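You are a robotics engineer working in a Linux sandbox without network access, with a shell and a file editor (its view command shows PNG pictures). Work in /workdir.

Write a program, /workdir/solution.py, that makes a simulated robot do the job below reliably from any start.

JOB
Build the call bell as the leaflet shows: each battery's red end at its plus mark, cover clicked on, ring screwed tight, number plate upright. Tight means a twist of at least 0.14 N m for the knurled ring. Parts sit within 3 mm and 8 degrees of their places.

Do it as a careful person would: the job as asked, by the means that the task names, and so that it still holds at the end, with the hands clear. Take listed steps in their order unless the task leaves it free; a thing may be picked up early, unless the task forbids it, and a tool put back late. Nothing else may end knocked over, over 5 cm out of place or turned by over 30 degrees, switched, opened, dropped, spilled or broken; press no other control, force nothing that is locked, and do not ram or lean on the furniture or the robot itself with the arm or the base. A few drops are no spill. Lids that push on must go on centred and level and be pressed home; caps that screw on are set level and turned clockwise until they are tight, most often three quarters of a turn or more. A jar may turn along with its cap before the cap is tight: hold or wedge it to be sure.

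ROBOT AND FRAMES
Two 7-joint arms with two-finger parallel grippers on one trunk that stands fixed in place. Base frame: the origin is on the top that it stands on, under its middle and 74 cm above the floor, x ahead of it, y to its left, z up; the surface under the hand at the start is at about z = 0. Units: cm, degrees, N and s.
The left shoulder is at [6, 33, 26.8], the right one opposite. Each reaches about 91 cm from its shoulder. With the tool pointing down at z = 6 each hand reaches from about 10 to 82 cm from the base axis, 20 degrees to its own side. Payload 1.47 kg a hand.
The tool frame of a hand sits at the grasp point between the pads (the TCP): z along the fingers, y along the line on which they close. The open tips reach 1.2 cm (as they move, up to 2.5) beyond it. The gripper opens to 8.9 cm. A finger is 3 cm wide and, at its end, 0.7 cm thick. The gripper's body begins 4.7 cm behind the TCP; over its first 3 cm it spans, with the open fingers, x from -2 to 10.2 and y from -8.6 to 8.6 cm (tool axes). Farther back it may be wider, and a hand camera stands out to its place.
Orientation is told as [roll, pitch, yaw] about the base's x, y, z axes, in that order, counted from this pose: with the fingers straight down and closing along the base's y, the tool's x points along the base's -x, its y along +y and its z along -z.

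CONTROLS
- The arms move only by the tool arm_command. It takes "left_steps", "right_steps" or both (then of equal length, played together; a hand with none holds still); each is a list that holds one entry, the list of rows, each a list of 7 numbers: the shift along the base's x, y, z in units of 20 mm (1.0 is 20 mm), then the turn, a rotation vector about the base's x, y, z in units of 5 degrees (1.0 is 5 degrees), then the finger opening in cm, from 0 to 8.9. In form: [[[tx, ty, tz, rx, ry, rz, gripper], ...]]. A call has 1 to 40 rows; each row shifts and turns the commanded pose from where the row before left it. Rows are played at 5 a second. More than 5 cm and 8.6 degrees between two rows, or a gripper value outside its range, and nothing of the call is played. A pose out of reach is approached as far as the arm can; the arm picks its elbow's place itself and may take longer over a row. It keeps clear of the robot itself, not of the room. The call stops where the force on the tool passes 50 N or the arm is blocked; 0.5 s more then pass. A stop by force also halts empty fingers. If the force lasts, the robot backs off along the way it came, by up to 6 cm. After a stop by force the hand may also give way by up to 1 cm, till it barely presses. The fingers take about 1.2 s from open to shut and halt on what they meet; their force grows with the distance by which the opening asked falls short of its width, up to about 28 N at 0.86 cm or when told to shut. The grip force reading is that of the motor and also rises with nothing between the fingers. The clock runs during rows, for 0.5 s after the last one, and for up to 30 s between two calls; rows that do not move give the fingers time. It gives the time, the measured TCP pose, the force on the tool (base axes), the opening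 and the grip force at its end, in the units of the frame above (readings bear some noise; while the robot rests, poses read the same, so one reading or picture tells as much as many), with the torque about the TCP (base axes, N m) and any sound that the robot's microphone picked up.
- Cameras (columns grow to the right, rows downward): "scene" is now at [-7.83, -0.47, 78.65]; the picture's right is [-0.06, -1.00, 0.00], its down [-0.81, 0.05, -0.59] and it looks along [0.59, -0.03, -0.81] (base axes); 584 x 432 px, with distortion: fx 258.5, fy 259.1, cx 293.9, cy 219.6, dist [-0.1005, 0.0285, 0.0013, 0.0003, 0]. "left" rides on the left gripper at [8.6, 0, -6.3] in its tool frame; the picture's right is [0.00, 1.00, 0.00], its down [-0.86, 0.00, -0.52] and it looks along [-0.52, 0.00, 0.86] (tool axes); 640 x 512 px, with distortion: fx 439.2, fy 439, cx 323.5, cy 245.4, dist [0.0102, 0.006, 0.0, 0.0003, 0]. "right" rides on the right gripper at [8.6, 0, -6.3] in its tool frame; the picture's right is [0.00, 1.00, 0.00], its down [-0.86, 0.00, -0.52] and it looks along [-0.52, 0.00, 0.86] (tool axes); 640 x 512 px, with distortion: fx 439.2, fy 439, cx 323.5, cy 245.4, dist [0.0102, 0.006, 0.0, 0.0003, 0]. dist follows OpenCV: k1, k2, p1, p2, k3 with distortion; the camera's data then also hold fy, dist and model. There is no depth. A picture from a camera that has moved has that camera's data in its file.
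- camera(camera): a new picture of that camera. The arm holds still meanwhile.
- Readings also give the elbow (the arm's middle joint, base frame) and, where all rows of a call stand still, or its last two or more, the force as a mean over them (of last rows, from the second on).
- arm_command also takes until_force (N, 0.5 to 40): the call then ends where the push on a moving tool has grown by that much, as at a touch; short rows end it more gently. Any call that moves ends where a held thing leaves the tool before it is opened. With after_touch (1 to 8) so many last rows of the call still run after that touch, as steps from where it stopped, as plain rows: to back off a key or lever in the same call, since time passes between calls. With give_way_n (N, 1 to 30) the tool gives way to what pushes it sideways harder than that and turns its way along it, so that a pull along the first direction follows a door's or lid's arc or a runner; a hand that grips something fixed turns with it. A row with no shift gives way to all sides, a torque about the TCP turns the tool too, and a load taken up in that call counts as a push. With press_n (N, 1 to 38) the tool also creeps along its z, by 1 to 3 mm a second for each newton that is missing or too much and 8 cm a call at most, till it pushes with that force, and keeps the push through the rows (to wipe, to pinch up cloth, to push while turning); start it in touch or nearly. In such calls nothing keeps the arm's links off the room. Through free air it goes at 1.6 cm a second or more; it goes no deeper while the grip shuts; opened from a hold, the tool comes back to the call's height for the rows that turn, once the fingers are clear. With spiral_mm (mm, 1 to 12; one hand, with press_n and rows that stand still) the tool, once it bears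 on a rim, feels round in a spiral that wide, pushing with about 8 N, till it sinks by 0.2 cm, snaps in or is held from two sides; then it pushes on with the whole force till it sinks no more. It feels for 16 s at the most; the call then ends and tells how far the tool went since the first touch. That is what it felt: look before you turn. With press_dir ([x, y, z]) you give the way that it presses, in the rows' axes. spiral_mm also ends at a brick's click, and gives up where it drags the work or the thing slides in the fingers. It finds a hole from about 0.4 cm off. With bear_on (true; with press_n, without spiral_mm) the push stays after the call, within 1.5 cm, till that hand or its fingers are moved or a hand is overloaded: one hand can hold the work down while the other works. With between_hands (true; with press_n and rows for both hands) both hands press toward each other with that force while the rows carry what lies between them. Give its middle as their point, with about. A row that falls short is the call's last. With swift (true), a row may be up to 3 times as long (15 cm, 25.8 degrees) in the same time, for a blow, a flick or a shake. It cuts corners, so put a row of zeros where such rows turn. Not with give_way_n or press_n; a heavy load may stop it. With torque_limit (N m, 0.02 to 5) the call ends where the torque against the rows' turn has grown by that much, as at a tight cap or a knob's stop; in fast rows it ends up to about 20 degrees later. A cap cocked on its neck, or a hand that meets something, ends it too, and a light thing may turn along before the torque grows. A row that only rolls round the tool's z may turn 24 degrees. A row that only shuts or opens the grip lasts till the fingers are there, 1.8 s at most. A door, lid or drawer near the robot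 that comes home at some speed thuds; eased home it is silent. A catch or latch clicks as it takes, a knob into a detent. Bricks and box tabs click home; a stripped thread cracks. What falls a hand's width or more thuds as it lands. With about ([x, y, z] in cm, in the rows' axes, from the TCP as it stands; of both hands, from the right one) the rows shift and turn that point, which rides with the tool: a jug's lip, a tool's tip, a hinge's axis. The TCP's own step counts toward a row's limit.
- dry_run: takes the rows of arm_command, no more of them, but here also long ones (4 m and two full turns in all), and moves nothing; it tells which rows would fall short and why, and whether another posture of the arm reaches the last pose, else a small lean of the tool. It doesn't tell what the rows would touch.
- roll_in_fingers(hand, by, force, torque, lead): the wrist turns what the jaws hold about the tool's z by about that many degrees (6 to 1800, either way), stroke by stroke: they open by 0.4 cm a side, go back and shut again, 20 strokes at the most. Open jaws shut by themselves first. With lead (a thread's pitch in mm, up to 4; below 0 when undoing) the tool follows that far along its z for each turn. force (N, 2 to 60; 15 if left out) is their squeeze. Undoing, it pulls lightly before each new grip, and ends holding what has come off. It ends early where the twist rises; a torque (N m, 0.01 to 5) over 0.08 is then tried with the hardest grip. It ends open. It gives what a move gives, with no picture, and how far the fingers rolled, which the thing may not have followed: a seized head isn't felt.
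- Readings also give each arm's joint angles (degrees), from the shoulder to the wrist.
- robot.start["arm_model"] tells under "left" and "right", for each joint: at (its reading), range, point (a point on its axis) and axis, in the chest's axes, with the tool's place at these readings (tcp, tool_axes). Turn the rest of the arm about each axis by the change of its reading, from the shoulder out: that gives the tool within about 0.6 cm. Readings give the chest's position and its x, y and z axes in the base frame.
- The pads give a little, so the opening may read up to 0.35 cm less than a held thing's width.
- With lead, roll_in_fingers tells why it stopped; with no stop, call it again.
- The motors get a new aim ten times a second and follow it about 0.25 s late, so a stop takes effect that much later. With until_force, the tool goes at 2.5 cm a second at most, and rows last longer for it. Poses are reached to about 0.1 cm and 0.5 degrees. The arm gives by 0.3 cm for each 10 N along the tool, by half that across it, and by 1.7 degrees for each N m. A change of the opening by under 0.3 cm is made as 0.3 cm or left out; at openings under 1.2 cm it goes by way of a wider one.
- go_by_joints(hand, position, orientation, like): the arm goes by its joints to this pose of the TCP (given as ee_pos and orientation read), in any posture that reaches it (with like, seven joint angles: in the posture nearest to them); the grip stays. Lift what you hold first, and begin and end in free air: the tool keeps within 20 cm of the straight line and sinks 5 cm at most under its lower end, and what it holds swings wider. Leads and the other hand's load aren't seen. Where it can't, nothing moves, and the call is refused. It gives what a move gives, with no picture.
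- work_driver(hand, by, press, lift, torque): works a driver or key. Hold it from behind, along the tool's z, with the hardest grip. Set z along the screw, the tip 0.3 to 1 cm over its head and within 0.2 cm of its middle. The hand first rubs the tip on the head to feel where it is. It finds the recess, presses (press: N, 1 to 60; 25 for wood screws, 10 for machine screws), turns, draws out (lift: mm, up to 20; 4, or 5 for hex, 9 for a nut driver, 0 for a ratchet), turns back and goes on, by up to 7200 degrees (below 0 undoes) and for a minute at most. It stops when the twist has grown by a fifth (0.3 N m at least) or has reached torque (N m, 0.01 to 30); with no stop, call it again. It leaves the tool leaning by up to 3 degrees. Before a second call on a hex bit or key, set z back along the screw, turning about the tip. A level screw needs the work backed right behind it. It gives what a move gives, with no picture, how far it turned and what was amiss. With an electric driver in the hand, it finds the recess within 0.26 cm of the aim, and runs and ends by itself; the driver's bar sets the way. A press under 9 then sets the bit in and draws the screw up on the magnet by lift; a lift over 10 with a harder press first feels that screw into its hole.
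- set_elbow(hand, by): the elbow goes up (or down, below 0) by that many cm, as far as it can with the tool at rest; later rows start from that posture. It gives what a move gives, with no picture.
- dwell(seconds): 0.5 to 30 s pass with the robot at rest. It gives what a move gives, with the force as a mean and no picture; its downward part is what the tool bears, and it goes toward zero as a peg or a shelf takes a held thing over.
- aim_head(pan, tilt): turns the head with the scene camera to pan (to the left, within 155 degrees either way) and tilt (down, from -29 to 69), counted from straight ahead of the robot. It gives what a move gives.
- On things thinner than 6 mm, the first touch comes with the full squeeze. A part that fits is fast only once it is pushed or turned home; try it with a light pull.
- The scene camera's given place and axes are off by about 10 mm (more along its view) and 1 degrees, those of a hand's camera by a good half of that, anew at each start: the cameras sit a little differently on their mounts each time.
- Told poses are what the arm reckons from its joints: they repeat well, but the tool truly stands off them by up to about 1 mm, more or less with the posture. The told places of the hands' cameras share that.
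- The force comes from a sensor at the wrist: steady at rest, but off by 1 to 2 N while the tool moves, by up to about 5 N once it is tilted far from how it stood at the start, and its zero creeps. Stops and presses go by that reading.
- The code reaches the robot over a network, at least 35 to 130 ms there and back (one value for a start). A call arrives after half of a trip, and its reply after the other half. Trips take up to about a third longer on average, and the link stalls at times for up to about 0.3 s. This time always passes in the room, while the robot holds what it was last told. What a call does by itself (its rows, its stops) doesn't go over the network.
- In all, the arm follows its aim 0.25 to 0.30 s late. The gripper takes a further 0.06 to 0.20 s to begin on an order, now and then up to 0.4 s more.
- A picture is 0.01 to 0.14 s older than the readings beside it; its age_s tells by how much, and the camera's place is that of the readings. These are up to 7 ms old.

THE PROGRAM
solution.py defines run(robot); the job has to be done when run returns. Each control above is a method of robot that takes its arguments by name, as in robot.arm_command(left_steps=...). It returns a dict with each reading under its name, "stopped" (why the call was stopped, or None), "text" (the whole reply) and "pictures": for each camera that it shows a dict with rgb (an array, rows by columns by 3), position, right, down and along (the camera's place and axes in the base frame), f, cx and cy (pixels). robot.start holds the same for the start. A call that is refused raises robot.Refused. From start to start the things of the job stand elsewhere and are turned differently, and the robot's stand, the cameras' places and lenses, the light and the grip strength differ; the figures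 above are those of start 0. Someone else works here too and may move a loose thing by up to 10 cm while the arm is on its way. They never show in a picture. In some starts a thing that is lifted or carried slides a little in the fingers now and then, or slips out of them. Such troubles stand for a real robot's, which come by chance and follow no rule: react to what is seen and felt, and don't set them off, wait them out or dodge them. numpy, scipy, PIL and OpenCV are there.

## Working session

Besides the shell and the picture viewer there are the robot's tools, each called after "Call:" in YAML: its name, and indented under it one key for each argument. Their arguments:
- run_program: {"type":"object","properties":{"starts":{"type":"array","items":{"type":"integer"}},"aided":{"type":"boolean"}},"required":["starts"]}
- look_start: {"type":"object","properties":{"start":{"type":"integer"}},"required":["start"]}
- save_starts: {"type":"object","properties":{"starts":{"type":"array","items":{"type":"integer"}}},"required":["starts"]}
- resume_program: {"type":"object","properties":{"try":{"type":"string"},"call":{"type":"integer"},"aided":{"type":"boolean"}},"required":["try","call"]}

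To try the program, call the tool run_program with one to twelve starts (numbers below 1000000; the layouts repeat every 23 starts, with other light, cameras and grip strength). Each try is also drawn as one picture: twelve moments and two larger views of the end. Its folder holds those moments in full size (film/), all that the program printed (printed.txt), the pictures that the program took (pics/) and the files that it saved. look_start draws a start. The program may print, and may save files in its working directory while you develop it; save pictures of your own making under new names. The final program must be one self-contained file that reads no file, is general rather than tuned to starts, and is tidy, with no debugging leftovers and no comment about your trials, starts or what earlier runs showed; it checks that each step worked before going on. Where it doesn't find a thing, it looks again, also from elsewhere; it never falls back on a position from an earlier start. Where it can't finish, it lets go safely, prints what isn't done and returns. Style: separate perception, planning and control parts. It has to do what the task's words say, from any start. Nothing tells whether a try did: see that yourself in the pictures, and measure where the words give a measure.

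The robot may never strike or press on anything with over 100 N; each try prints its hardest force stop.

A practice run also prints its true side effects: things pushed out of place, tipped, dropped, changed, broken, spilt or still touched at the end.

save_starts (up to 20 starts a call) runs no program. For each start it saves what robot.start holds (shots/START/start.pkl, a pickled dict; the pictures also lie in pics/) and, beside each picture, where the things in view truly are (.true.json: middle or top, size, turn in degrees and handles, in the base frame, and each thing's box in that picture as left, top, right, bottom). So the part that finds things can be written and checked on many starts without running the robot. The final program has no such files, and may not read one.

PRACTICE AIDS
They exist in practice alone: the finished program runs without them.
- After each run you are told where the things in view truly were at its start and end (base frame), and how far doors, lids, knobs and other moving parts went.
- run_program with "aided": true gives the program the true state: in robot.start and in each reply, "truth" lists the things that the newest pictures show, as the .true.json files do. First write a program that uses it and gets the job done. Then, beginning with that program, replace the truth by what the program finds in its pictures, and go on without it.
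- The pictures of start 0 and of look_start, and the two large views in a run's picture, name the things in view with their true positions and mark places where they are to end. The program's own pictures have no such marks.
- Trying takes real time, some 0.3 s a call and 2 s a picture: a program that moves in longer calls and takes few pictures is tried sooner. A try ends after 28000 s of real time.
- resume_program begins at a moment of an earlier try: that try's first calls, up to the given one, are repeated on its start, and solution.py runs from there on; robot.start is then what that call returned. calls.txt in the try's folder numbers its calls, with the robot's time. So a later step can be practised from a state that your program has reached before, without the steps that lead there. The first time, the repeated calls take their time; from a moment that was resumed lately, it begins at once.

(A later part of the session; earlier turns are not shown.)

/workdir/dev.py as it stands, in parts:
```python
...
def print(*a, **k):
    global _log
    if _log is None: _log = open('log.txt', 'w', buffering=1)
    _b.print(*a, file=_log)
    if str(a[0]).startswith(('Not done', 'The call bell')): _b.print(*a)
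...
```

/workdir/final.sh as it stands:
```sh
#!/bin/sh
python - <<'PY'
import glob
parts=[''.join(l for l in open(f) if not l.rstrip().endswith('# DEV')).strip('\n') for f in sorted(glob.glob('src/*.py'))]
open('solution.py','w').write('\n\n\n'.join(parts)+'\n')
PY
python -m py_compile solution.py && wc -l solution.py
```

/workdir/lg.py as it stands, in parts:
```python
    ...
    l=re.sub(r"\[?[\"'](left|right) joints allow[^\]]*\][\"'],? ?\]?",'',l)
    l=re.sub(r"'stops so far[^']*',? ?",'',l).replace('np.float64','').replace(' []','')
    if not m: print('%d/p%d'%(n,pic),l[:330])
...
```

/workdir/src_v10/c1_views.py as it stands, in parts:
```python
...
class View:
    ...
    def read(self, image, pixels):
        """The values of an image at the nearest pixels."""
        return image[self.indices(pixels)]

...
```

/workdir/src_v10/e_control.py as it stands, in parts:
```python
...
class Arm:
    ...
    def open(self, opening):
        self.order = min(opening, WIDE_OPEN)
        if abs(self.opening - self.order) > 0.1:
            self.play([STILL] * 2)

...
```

```bash
cd /workdir && sed -n '229,262p;722,750p;820,850p' runs/042_start202/log.txt | sed 's/np.float64//g' | cut -c1-200
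```

```text
plans [('left', (35.6), (4.218982902901519)), ('left', (35.6), (4.218982902901519)), ('left', (36.2), (4.9189829029015195)), ('left', (36.4), (4.9189829029015195))]
   #176 t382 cpu3.0 ar l [24.42, 41.32, 35.67] [-0.3, 0.0, -89.9] F [0.1, 0.2, 0.4] Mz -0.01 w 3.01  
   #177 t384 cpu0.0 go l [51.04, 28.66, 40.95] [71.4, -34.8, -117.0] F [1.3, -0.7, 1.3] Mz -0.07 w 3.01 q [24, -40, -24, 146, 76, 27, 26] dq 1  
   #178 t386 cpu0.0 go l [24.35, 29.8, 10.66] [0.1, 0.2, -63.4] F [0.1, 0.0, 0.1] Mz -0.02 w 3.01 q [76, -26, -50, 156, 151, -46, -14] dq 0  
   #179 picture 41 left cpu 0.0
   check button 0.81 [ 0.01 -0.04 -0.    0.07 -0.14 -0.41]
   #180 t389 cpu0.0 ar l [24.35, 29.74, 7.55] [-0.1, -0.3, -63.3] F [-0.4, 0.0, 0.5] Mz -0.01 w 3.01 {'until_force': 12} 
   #181 t392 cpu0.0 ar l [24.35, 29.77, 4.72] [0.5, 0.1, -63.8] F [0.0, 0.0, 0.5] Mz -0.02 w 3.01 {'until_force': 5} 
   #182 t393 cpu0.0 ar l [24.36, 29.76, 4.74] [0.5, 0.1, -63.8] F [-0.2, -0.1, 1.0] Mz -0.02 w 1.63  
   #183 picture 42 left cpu 0.0
   imprint button 299 177
      true-est [-0.09 -0.16 -0.05]
   #184 t395 cpu0.1 ar l [24.39, 29.69, 7.51] [0.0, 0.2, -63.8] F [-0.2, -0.2, 0.3] Mz -0.01 w 1.63  
   #185 t396 cpu0.4 go l [24.28, 29.81, 10.66] [0.0, 0.3, -63.4] F [-0.1, 0.0, -0.2] Mz -0.02 w 1.63 q [76, -26, -50, 156, 151, -46, -14] dq 0  
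   #186 t397 cpu0.0 go l [29.08, 30.11, 10.66] [9.1, -3.4, -65.7] F [0.1, -0.2, 0.2] Mz -0.01 w 1.63 q [75, -26, -48, 156, 140, -40, -6] dq 1  
   #187 t398 cpu0.0 go l [33.58, 29.58, 11.54] [16.8, -7.1, -69.5] F [0.3, 0.1, 0.1] Mz -0.02 w 1.63 q [71, -24, -44, 155, 133, -35, -3] dq 1  
   #188 t400 cpu0.0 go l [40.95, 26.15, 14.41] [29.6, -14.4, -80.6] F [1.2, 0.5, 0.3] Mz -0.07 w 1.63 q [67, -23, -38, 155, 115, -24, 8] dq 2  
   #189 t401 cpu0.0 go l [44.99, 20.23, 17.6] [38.0, -18.5, -95.1] F [0.6, -0.2, -0.1] Mz -0.05 w 1.63 q [63, -22, -30, 155, 97, -13, 20] dq 2  
   #190 t402 cpu0.0 go l [45.24, 13.5, 19.59] [40.8, -19.7, -110.2] F [1.0, -0.5, 0.4] Mz -0.07 w 1.63 q [58, -20, -24, 155, 76, -2, 33] dq 1  
   #191 t403 cpu0.0 go l [42.31, 7.88, 19.3] [37.2, -18.3, -123.5] F [0.9, 0.7, 0.8] Mz -0.13 w 1.63 q [54, -19, -17, 155, 58, 9, 43] dq 1  
   #192 t404 cpu0.0 go l [37.54, 5.07, 17.02] [27.5, -15.3, -132.8] F [0.5, 0.1, 0.3] Mz -0.06 w 1.63 q [50, -18, -11, 155, 38, 19, 56] dq 1  
   #193 t406 cpu0.0 go l [32.94, 5.83, 13.69] [14.3, -9.4, -139.0] F [-0.1, 0.4, 0.6] Mz -0.02 w 1.63 q [44, -16, -2, 154, 20, 30, 67] dq 3  
   #194 t407 cpu0.0 go l [30.04, 9.94, 10.86] [-0.1, -0.2, -144.3] F [-0.1, 0.2, 0.0] Mz -0.01 w 1.63 q [42, -15, 2, 154, 1, 41, 79] dq 1  
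   #195 t408 cpu0.0 go l [30.06, 9.86, 7.84] [0.0, -0.3, -144.2] F [0.1, 0.4, 0.2] Mz -0.02 w 1.63 q [42, -10, 2, 156, 1, 34, 79] dq 2  
   #196 t410 cpu0.0 ar l [29.95, 9.98, 6.25] [0.1, 0.1, -144.2] F [0.1, 0.1, 0.2] Mz -0.01 w 1.63 {'until_force': 4.5} 
   #197 t413 cpu0.0 ar l [30.04, 9.92, 4.73] [0.1, 0.1, -143.7] F [0.2, 0.0, 0.7] Mz -0.01 w 1.63 {'until_force': 4.5} ['stopped in row 12 (left hand): TOUCHt']
   #198 t414 cpu0.0 ar l [30.04, 9.93, 4.72] [0.1, 0.1, -143.7] F [0.1, 0.0, 0.3] Mz -0.02 w 2.85  
   #199 t416 cpu0.0 ar l [29.94, 9.96, 8.29] [0.1, 0.1, -143.7] F [-0.1, 0.1, 0.1] Mz -0.02 w 2.85  
   #200 t417 cpu0.4 go l [30.3, 10.13, 13.37] [0.2, -0.2, -150.1] F [0.3, 0.0, 0.4] Mz -0.03 w 2.85 q [41, -18, 2, 152, 1, 46, 72] dq 1  
   #201 picture 43 left cpu 0.0
   #202 t420 cpu0.3 go l [28.58, 12.57, 12.96] [0.1, -13.0, -60.1] F [0.6, -0.1, 0.5] Mz -0.03 w 2.85 q [38, -34, 2, 169, 10, 33, 152] dq 2  
   #203 picture 44 left cpu 0.0
   level 0.83 0.84 tilt 106.0
locate button [29.8  10.17  1.73] yaw -53.6 tilt 106.0 [0.71 0.79]
   load button steady 0.75 [0.95] change [0. 0. 0.] [0. 0. 0.]
      true-est [ 0.12  0.17 -0.24]
   follow foot [0.83 0.78 0.68] change [-0.06 -0.08 -0.01  0.03  0.05  0.09]
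   #523 t1029 cpu0.2 ar l [25.54, 18.26, 7.29] [-0.4, 72.0, -114.5] F [-0.1, -2.1, 0.4] Mz 0.09 w 3.65 {'until_force': 12} 
   #524 t1030 cpu0.0 ar l [25.54, 18.15, 7.26] [-0.4, 72.0, -114.5] F [0.2, -1.9, 0.4] Mz 0.11 w 3.65 {'until_force': 12} 
   #525 t1032 cpu0.0 ar l [25.57, 18.21, 5.16] [0.4, 71.7, -113.2] F [0.0, -2.4, 1.7] Mz 0.08 w 3.65 {'until_force': 12} 
   #526 picture 109 left cpu 0.0
   load button steady 0.73 [0.93] change [0. 0. 0.] [0. 0. 0.]
      true-est [ 0.1   0.13 -0.23]
   follow foot [0.74 0.69 0.59] change [ 0.01  0.02 -0.03  0.05  0.05 -0.07]
   #527 t1034 cpu0.2 ar l [25.58, 18.19, 5.1] [-0.8, 72.5, -114.9] F [-0.4, -2.6, 10.2] Mz 0.1 w 3.65 {'until_force': 12} 
   #528 t1035 cpu0.0 ar l [25.58, 18.19, 5.1] [-0.2, 72.3, -114.3] F [0.4, -3.1, 19.3] Mz 0.08 w 3.65 {'until_force': 12} 
   #529 t1036 cpu0.0 ar l [25.58, 18.11, 5.13] [-0.5, 72.4, -114.5] F [0.4, -2.0, 3.0] Mz 0.06 w 3.65 {'until_force': 12} ['stopped in row 2 (left hand): TOUCHt']
   #530 t1037 cpu0.0 ar l [25.57, 18.1, 7.02] [-0.4, 72.4, -114.4] F [0.1, -2.0, 0.2] Mz 0.11 w 3.65  
button: the left hand met something on its way
   #531 t1039 cpu0.3 go l [28.74, 15.24, 11.18] [-0.5, 72.4, -114.4] F [0.2, -1.8, 0.1] Mz 0.11 w 3.65 q [85, 22, -13, 132, -37, 91, 159] dq 1  
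   #532 t1041 cpu0.0 go l [29.25, 9.48, 5.87] [-0.2, 37.9, -144.3] F [0.9, -0.6, 0.2] Mz 0.07 w 3.65 q [69, 2, -4, 151, -52, 50, 143] dq 1  
   #533 t1042 cpu0.0 ar l [29.27, 9.45, 4.3] [-0.2, 38.0, -144.2] F [0.2, -0.3, 0.6] Mz 0.01 w 3.65 {'until_force': 4.5} 
   #534 t1045 cpu0.0 ar l [29.31, 9.47, 3.05] [0.3, 38.0, -143.8] F [0.3, -0.3, 1.0] Mz 0.04 w 3.65 {'until_force': 4.5} ['stopped in row 10 (left hand): TOUCHt']
   #535 t1046 cpu0.0 ar l [29.31, 9.46, 3.05] [0.3, 38.1, -143.8] F [0.5, -0.5, 0.4] Mz 0.05 w 4.54  
   #536 t1049 cpu0.0 ar l [29.3, 9.39, 8.17] [0.3, 38.1, -143.8] F [0.4, -0.4, 0.5] Mz 0.03 w 4.54  
   #537 t1051 cpu0.5 go l [25.09, 7.17, 12.0] [0.1, 31.0, -150.1] F [0.7, 0.0, 0.5] Mz 0.01 w 4.54 q [72, -14, 0, 153, -39, 54, 128] dq 0  
   #538 picture 110 left cpu 0.0
   #539 t1053 cpu0.3 go l [31.49, 12.57, 13.11] [0.0, -13.0, -119.9] F [-0.2, 0.2, 0.5] Mz 0.0 w 4.54 q [30, -20, 2, 154, 19, 46, 79] dq 1  
   #540 picture 111 left cpu 0.0
   level 0.95 0.91 tilt 2.9
locate button [29.91  9.96  0.73] yaw -71.6 tilt 0.0 [0.83 0.73]
   misfit 10.27 -3.00 0.0
plans [('left', (1.5), 0.7), ('left', (1.5), 0.7), ('left', (1.5), 0.7), ('left', (1.5), 0.7)]
   load ring steady 0.93 [1.13] change [0. 0. 0.] [0. 0. 0.]
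      true-est [-0.18 -0.1  -0.13]
   follow foot [0.86 0.81 0.71] change [-0.01  0.06  0.02 -0.01  0.09  0.12]
   #586 t1124 cpu0.2 ar l [25.98, 19.55, 10.38] [0.0, -12.5, -174.0] F [-0.5, 0.2, -0.1] Mz 0.0 w 5.57 {'until_force': 12} 
   #587 t1126 cpu0.0 ar l [25.96, 19.55, 8.23] [0.0, -13.1, -174.0] F [-0.5, 0.2, 0.0] Mz 0.01 w 5.57 {'until_force': 12} 
   #588 picture 123 left cpu 0.0
   load ring steady 0.91 [1.11] change [0. 0. 0.] [0. 0. 0.]
      true-est [-0.14 -0.12 -0.15]
   follow foot [0.84 0.79 0.69] change [ 0.03 -0.02  0.04  0.03  0.11 -0.02]
   #589 t1127 cpu0.3 ar l [26.02, 19.45, 8.22] [0.0, -12.5, -174.0] F [-0.7, 0.1, 0.0] Mz 0.0 w 5.57 {'until_force': 12} 
   #590 t1128 cpu0.0 ar l [26.02, 19.52, 8.07] [0.0, -12.5, -174.0] F [-0.4, 0.0, 0.0] Mz -0.01 w 5.57 {'until_force': 12} 
   #591 t1133 cpu0.0 ar l [26.05, 19.47, 5.82] [0.0, -12.6, -173.6] F [-0.7, -0.2, 0.4] Mz -0.02 w 5.57 {'until_force': 4.5} ['stopped in row 21 (left hand): TOUCHt']
   first touch 0.71
   #592 t1135 cpu0.0 ar l [26.12, 19.58, 5.0] [-0.4, -12.1, -173.5] F [2.0, 1.3, -2.4] Mz -0.04 w 5.41 {'press_n': 9, 'press_dir': [0.0, 0.0, -1.0], 'spiral_mm': 2.5} ['the left tool went since the fi
   #593 t1136 cpu0.0 ar l [26.11, 19.58, 5.0] [-0.4, -12.1, -173.5] F [1.3, 2.2, -1.5] Mz -0.03 w 5.41  
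   after spiral -0.11
   #594 t1137 cpu0.0 ar l [26.21, 19.5, 5.08] [-0.1, -12.1, -173.6] F [-0.6, 0.0, 0.3] Mz 0.0 w 6.14  
   #595 t1139 cpu0.0 ar l [26.1, 19.52, 8.34] [-0.1, -12.1, -173.6] F [-0.4, -0.2, 0.4] Mz -0.01 w 6.14  
   #596 t1140 cpu0.5 go l [29.18, 19.64, 14.13] [0.1, -12.7, -179.9] F [-0.5, -0.1, 0.4] Mz -0.01 w 6.14 q [25, -24, 1, 154, 7, 62, 22] dq 0  
   #597 picture 124 left cpu 0.0
   #598 t1143 cpu0.3 go l [26.99, 16.81, 14.08] [0.1, -12.9, 104.9] F [-0.4, -0.4, 0.3] Mz -0.02 w 6.14 q [42, -25, 1, 155, -7, 61, -28] dq 1  
   #599 picture 125 left cpu 0.0
   follow foot [0.75 0.69 0.59] change [-0.34  0.01  0.04  0.02  0.02 -1.63]
   level 0.89 0.88 tilt 0.6
locate ring [25.7  19.58  3.04] yaw 65.7 tilt 0.0 [0.76 0.77]
   misfit 0.06 0.03 0.0
   #600 t1145 cpu1.0 ar r [22.09, -52.18, 53.28] [-0.1, -0.3, 130.0] F [-1.2, 0.1, 0.3] Mz 0.01 w 6.43  
   #601 t1148 cpu0.0 go l [22.08, 52.17, 53.33] [0.1, -0.2, -129.8] F [-0.1, -0.2, 0.3] Mz -0.01 w 6.14 q [-47, -28, -2, 90, -1, 118, 1] dq 0  
   #602 t1150 cpu0.3 go r [48.66, -25.25, 42.63] [0.2, -0.2, -150.3] F [-1.3, 0.4, 0.6] Mz 0.01 w 6.43 q [10, -6, 1, 90, 0, 95, -19] dq 1  
   #603 t1152 cpu0.0 go r [25.57, 19.7, 25.84] [-0.2, -0.1, -70.5] F [-1.6, 0.1, 0.5] Mz 0.01 w 6.43 q [68, 17, 2, 90, 0, 73, -40] dq 1  
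   #604 t1154 cpu0.0 go r [25.63, 19.66, 8.73] [-0.1, -0.1, -70.6] F [-1.7, 0.1, 0.2] Mz 0.02 w 6.43 q [67, 27, 3, 105, -2, 48, -39] dq 3  
```

```bash
cd /workdir && grep -H "passed its limit" runs/0[23][0-9]_*/log.txt runs/04*/log.txt | sed 's/(the readings.*//' | cut -c1-330 | tail -20; echo; grep -h -A3 "first touch" runs/04[0-2]_*/log.txt | grep -c "after spiral"; python - <<'EOF'
import glob,re
for kind in ('ring','button','module'):
  out=[]
  for f in sorted(glob.glob('runs/03[6-9]_*/log.txt')+glob.glob('runs/04*/log.txt')):
    L=open(f).read().split('\n'); k=None
    for i,l in enumerate(L):
        m=re.match(r'\s+imprint (\w+)',l)
        if m: k=m.group(1)
        if k==kind and l.startswith('   first touch'): out.append(float(l.split()[-1]))
  print(kind,sorted(out))
EOF
```

```text
runs/025_start24/log.txt:   #419 t762 cpu0.0 ar r [51.81, 10.84, 5.55] [-0.2, 0.0, 74.9] F [-1.2, -2.4, 3.2] Mz 0.04 w 0.88 {'until_force': 30} ['stopped in row 13 (right hand): the force on the tool passed its limit at 50 N 
runs/027_start14/log.txt:   #323 t624 cpu0.0 ar l [28.12, 26.72, 4.61] [-0.5, 22.1, 155.2] F [-1.1, 3.0, 2.4] Mz -0.06 w 1.36 {'press_n': 18, 'press_dir': [0.0, 0.0, -1.0], 'spiral_mm': 2.5} ['the left tool went since the first touch: [-0.34, 0.35, -0.7]', 'stopped in row 10 (left hand): the force on the tool passed its limit at
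runs/030_start123/log.txt:   #96 t171 cpu0.0 ar l [53.38, 6.67, 5.42] [0.0, 0.0, -179.9] F [-0.7, 1.0, 1.8] Mz -0.01 w 0.0 {'until_force': 30} ['stopped in row 10 (left hand): the force on the tool passed its limit at 50 N 
runs/038_start202/log.txt:   #1196 t2291 cpu0.0 go r [48.13, -74.74, 36.04] [2.3, 10.0, 132.6] F [-3.8, 1.6, -0.1] Mz 0.06 w 4.0 q [-40, 16, -4, 78, -2, 76, 4] dq 16  ['stopped (right hand): the force on the tool passed its limit at 250 N 
runs/042_start202/log.txt:   #592 t1135 cpu0.0 ar l [26.12, 19.58, 5.0] [-0.4, -12.1, -173.5] F [2.0, 1.3, -2.4] Mz -0.04 w 5.41 {'press_n': 9, 'press_dir': [0.0, 0.0, -1.0], 'spiral_mm': 2.5} ['the left tool went since the first touch: [0.02, 0.14, -0.07]', 'stopped in row 8 (left hand): the force on the tool passed its limit a

85
ring [-0.18, -0.15, -0.12, -0.12, -0.1, -0.1, -0.1, -0.08, -0.08, -0.07, -0.07, -0.06, -0.05, -0.05, -0.05, -0.05, -0.05, -0.04, -0.04, -0.04, -0.04, -0.03, -0.03, -0.03, -0.02, -0.01, -0.01, -0.01, -0.0, 0.0, -0.0, 0.01, 0.01, 0.01, 0.01, 0.02, 0.04, 0.05, 0.11, 0.11, 0.11, 0.12, 0.14, 0.18, 0.47, 0.53, 0.58, 0.61, 0.64, 0.71, 0.71, 0.91]
button [-0.08, -0.07, -0.05, -0.05, -0.04, -0.04, -0.04, -0.04, -0.03, -0.03, -0.03, -0.03, -0.03, -0.02, -0.02, -0.02, -0.02, -0.01, -0.01, -0.01, -0.01, -0.01, -0.0, 0.0, -0.0, 0.01, 0.01, 0.01, 0.01, 0.02, 0.03, 0.03, 0.04, 0.04, 0.04, 0.04, 0.04, 0.05, 0.06, 0.07, 0.07, 0.08, 0.09, 0.13, 0.18, 0.19, 0.31, 0.33, 0.45, 0.47, 0.47, 0.53, 0.67, 0.69, 0.7, 0.71, 0.73, 0.77, 0.8]
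module [-0.15, -0.12, -0.06, -0.05, -0.05, -0.05, -0.03, -0.03, -0.03, -0.03, -0.02, -0.02, -0.02, -0.01, -0.0, 0.01, 0.01, 0.01, 0.02, 0.02, 0.02, 0.03, 0.03, 0.03, 0.04, 0.04, 0.04, 0.04, 0.05, 0.05, 0.06, 0.07, 0.08, 0.13, 0.19, 0.2, 0.22, 0.3, 0.41, 0.44, 0.46, 0.49, 0.49, 0.5, 0.5, 0.5, 0.51, 0.58, 0.6, 0.61, 0.61]
```

```bash
cd /workdir && cp -r src src_v11 && ./final.sh && python lint.py; awk 'length>120' solution.py; sed -n 1,250p solution.py
```

```text
2458 solution.py
unused top ['run']
unused def run
unused local edges {'eye'}
"""Builds the call bell: batteries, cover, radio module, button, ring and number plate.

Lengths are in cm, angles in degrees, forces in N. A pose is a 4 x 4 matrix.
The parts of the program: geometry and models, perception, planning, control, and the job itself.
"""
import copy
from collections import namedtuple
from contextlib import suppress
from functools import lru_cache
from itertools import product

import cv2
import numpy as np
from scipy.ndimage import distance_transform_edt
from scipy.sparse.csgraph import dijkstra
from scipy.spatial import ConvexHull, cKDTree
from scipy.spatial.distance import cdist
from scipy.spatial.transform import Rotation


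class Trouble(Exception):
    """A step did not work out."""


class NoWay(Trouble):
    """The arm cannot get there."""


class Lost(Trouble):
    """A thing is nowhere to be seen."""


# ======================================================================================
# Geometry
# ======================================================================================

UP = np.array([0.0, 0.0, 1.0])


def pose(position=(0, 0, 0), axes=None):
    result = np.eye(4)
    result[:3, 3] = position
    if axes is not None:
        result[:3, :3] = axes
    return result


def shift(x=0.0, y=0.0, z=0.0):
    return pose((x, y, z))


def turn(x=0.0, y=0.0, z=0.0):
    """The turn by a rotation vector."""
    return pose(axes=cv2.Rodrigues(np.radians([x, y, z]))[0])


def nudge(vector):
    """The pose for three shifts and a rotation vector."""
    result = turn(*vector[3:6])
    result[:3, 3] = vector[:3]
    return result


def inverse(frame):
    return pose(-frame[:3, :3].T @ frame[:3, 3], frame[:3, :3].T)


def apply(frames, points):
    """Points, given in a frame (or in each of many), in that frame's parent."""
    points = np.asarray(points, float)
    if frames.ndim == 2:
        return points @ frames[:3, :3].T + frames[:3, 3]
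    return points @ frames[:, :3, :3].swapaxes(1, 2) + frames[:, None, :3, 3]


def unit(vectors):
    return vectors / np.maximum(np.linalg.norm(vectors, axis=-1, keepdims=True), 1e-9)


def angle_between(a, b):
    return np.degrees(np.arccos(np.clip((unit(a) * unit(b)).sum(-1), -1, 1)))


def difference(goal, start):
    """The shift and the rotation vector, in the parent's axes, that lead from start to goal."""
    spin = Rotation.from_matrix(goal[:3, :3] @ start[:3, :3].T).as_rotvec(degrees=True)
    return goal[:3, 3] - start[:3, 3], spin


def turned_about(point, spin, frame):
    """The frame turned about a point by a rotation vector."""
    return pose(point) @ turn(*spin) @ pose(-np.asarray(point)) @ frame


def yaw_of(frame):
    return np.degrees(np.arctan2(frame[1, 0], frame[0, 0]))


def standing(x, y, z=0.0, yaw=0.0):
    return shift(x, y, z) @ turn(z=yaw)


def grid(*ranges):
    """All combinations of the values in the ranges, one to a row."""
    return np.stack(np.meshgrid(*ranges, indexing="ij"), -1).reshape(-1, len(ranges))


def circle(count):
    angles = np.arange(count) * 2 * np.pi / count
    return np.c_[np.cos(angles), np.sin(angles), np.zeros(count)]


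def along_line(a, b, spacing):
    """Points spread between a and b, and the line's direction for each."""
    count = max(1, int(round(np.linalg.norm(b - a) / spacing)))
    share = (np.arange(count)[:, None] + 0.5) / count
    return a + share * (b - a), np.tile(unit(b - a), (count, 1))


def slab_span(origin, steps, half):
    """Where the rays origin + t * step enter and leave the box of these half sizes."""
    steps = np.where(np.abs(steps) < 1e-9, 1e-9, steps)
    first, second = (-half - origin) / steps, (half - origin) / steps
    return np.minimum(first, second).max(1), np.maximum(first, second).min(1)


class Solid:
    """A simple body; its frame places it in the thing that it is part of."""

    def __init__(self, frame):
        self.frame, self.back = frame, inverse(frame)

    def moved(self, frame):
        result = copy.copy(self)
        Solid.__init__(result, frame @ self.frame)
        return result


class Box(Solid):
    """A box between given bounds in x, y and z."""

    def __init__(self, xs, ys, zs):
        bounds = np.array([xs, ys, zs], float)
        super().__init__(pose(bounds.mean(1)))
        self.half = np.abs(bounds[:, 1] - bounds[:, 0]) / 2

    def corners(self, swell=0.0):
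        return apply(self.frame, grid(*[(-h, h) for h in self.half + swell]))

    def skin(self, spacing):
        """Points that cover the surface."""
        points = grid(*[np.linspace(-h, h, int(np.ceil(2 * h / spacing)) + 1) for h in self.half])
        return apply(self.frame, points[(np.abs(points) > self.half - 1e-6).any(1)])

    def distance(self, points):
        gap = np.abs(apply(self.back, points)) - self.half
        return np.linalg.norm(np.maximum(gap, 0), axis=-1) + np.minimum(gap.max(-1), 0)

    def hides(self, eye, points, swell):
        """Which points the box, grown by swell, hides from the eye."""
        origin = apply(self.back, eye)
        enter, leave = slab_span(origin, apply(self.back, points) - origin, self.half + swell)
        return (enter < leave) & (enter < 1) & (leave > 0)

    def edges(self, eye, spacing):
        """The edges that face the eye, as pairs of points and directions."""
        origin = apply(self.back, eye)
        lines = []
        for axis in range(3):
            i, j = (axis + 1) % 3, (axis + 2) % 3
            for a, b in grid((-1, 1), (-1, 1)):
                if a * origin[i] > self.half[i] or b * origin[j] > self.half[j]:
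                    ends = np.zeros((2, 3))
                    ends[:, [axis, i, j]] = [(-1, a, b), (1, a, b)]
                    lines.append(along_line(*apply(self.frame, ends * self.half), spacing))
        return lines


class Drum(Solid):
    """A cylinder along z; it may have a bore, which shows at its top."""

    def __init__(self, radius, zs, centre=(0, 0), bore=0.0):
        super().__init__(shift(*centre, np.mean(zs)))
        self.radius, self.bore, self.half = radius, bore, abs(zs[1] - zs[0]) / 2

    def corners(self):
        rim = self.radius * circle(32)
        return apply(self.frame, np.r_[rim - self.half * UP, rim + self.half * UP])

    def skin(self, spacing):
        rim = self.radius * circle(max(6, int(2 * np.pi * self.radius / spacing)))
        heights = np.linspace(-self.half, self.half, int(np.ceil(2 * self.half / spacing)) + 1)
        return apply(self.frame, np.concatenate([rim + height * UP for height in heights]))

    def distance(self, points):
        local = apply(self.back, points)
        side = np.hypot(local[..., 0], local[..., 1]) - self.radius
        end = np.abs(local[..., 2]) - self.half
        return np.hypot(np.maximum(side, 0), np.maximum(end, 0)) + np.minimum(np.maximum(side, end), 0)

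    def hides(self, eye, points, swell):
        origin = apply(self.back, eye)
        steps = apply(self.back, points) - origin
        enter, leave = slab_span(origin[2:], steps[:, 2:], self.half + swell)
        enter, leave = np.maximum(enter, 0), np.minimum(leave, 1)
        nearest = -(steps[:, :2] @ origin[:2]) / np.maximum((steps[:, :2] ** 2).sum(1), 1e-9)
        inner, first, last = (np.linalg.norm(origin[:2] + t[:, None] * steps[:, :2], axis=1)
                              for t in (np.clip(nearest, enter, leave), enter, leave))
        return (enter < leave) & (inner < self.radius + swell) & (np.maximum(first, last) > self.bore - swell)

    def edges(self, eye, spacing):
        origin = apply(self.back, eye)
        lines = []
        for side in (-1, 1):
            open_end = side * origin[2] > self.half
            for radius in (self.radius, self.bore) if open_end and side * self.bore > 0 else (self.radius,):
                out = circle(max(8, int(2 * np.pi * radius / spacing)))
                out = out[open_end | (out @ origin > radius)]
                lines.append((radius * out + side * self.half * UP, np.cross(UP, out)))
        reach = np.hypot(*origin[:2])
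        if reach > self.radius:
            for angle in np.arctan2(origin[1], origin[0]) + np.arccos(self.radius / reach) * np.array([-1, 1]):
                middle = self.radius * np.array([np.cos(angle), np.sin(angle), 0])
                lines.append(along_line(middle - self.half * UP, middle + self.half * UP, spacing))
        return [(apply(self.frame, points), directions @ self.frame[:3, :3].T) for points, directions in lines]


class Mark:
    """A line that shows on a thing and runs through these points."""

    def __init__(self, points):
        self.points = np.array(points, float)

    def corners(self):
        return self.points

    def skin(self, spacing):
        return np.concatenate([points for points, _ in self.edges(None, spacing)])

    def edges(self, eye, spacing):
        return [along_line(a, b, spacing) for a, b in zip(self.points, self.points[1:])]


# ======================================================================================
# Models: the things of the kit, the gripper and the arms
# ======================================================================================

OVER = turn(y=180)
BOX_FALLS = [OVER, turn(x=90), turn(x=-90), turn(y=90), turn(y=-90)]
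```

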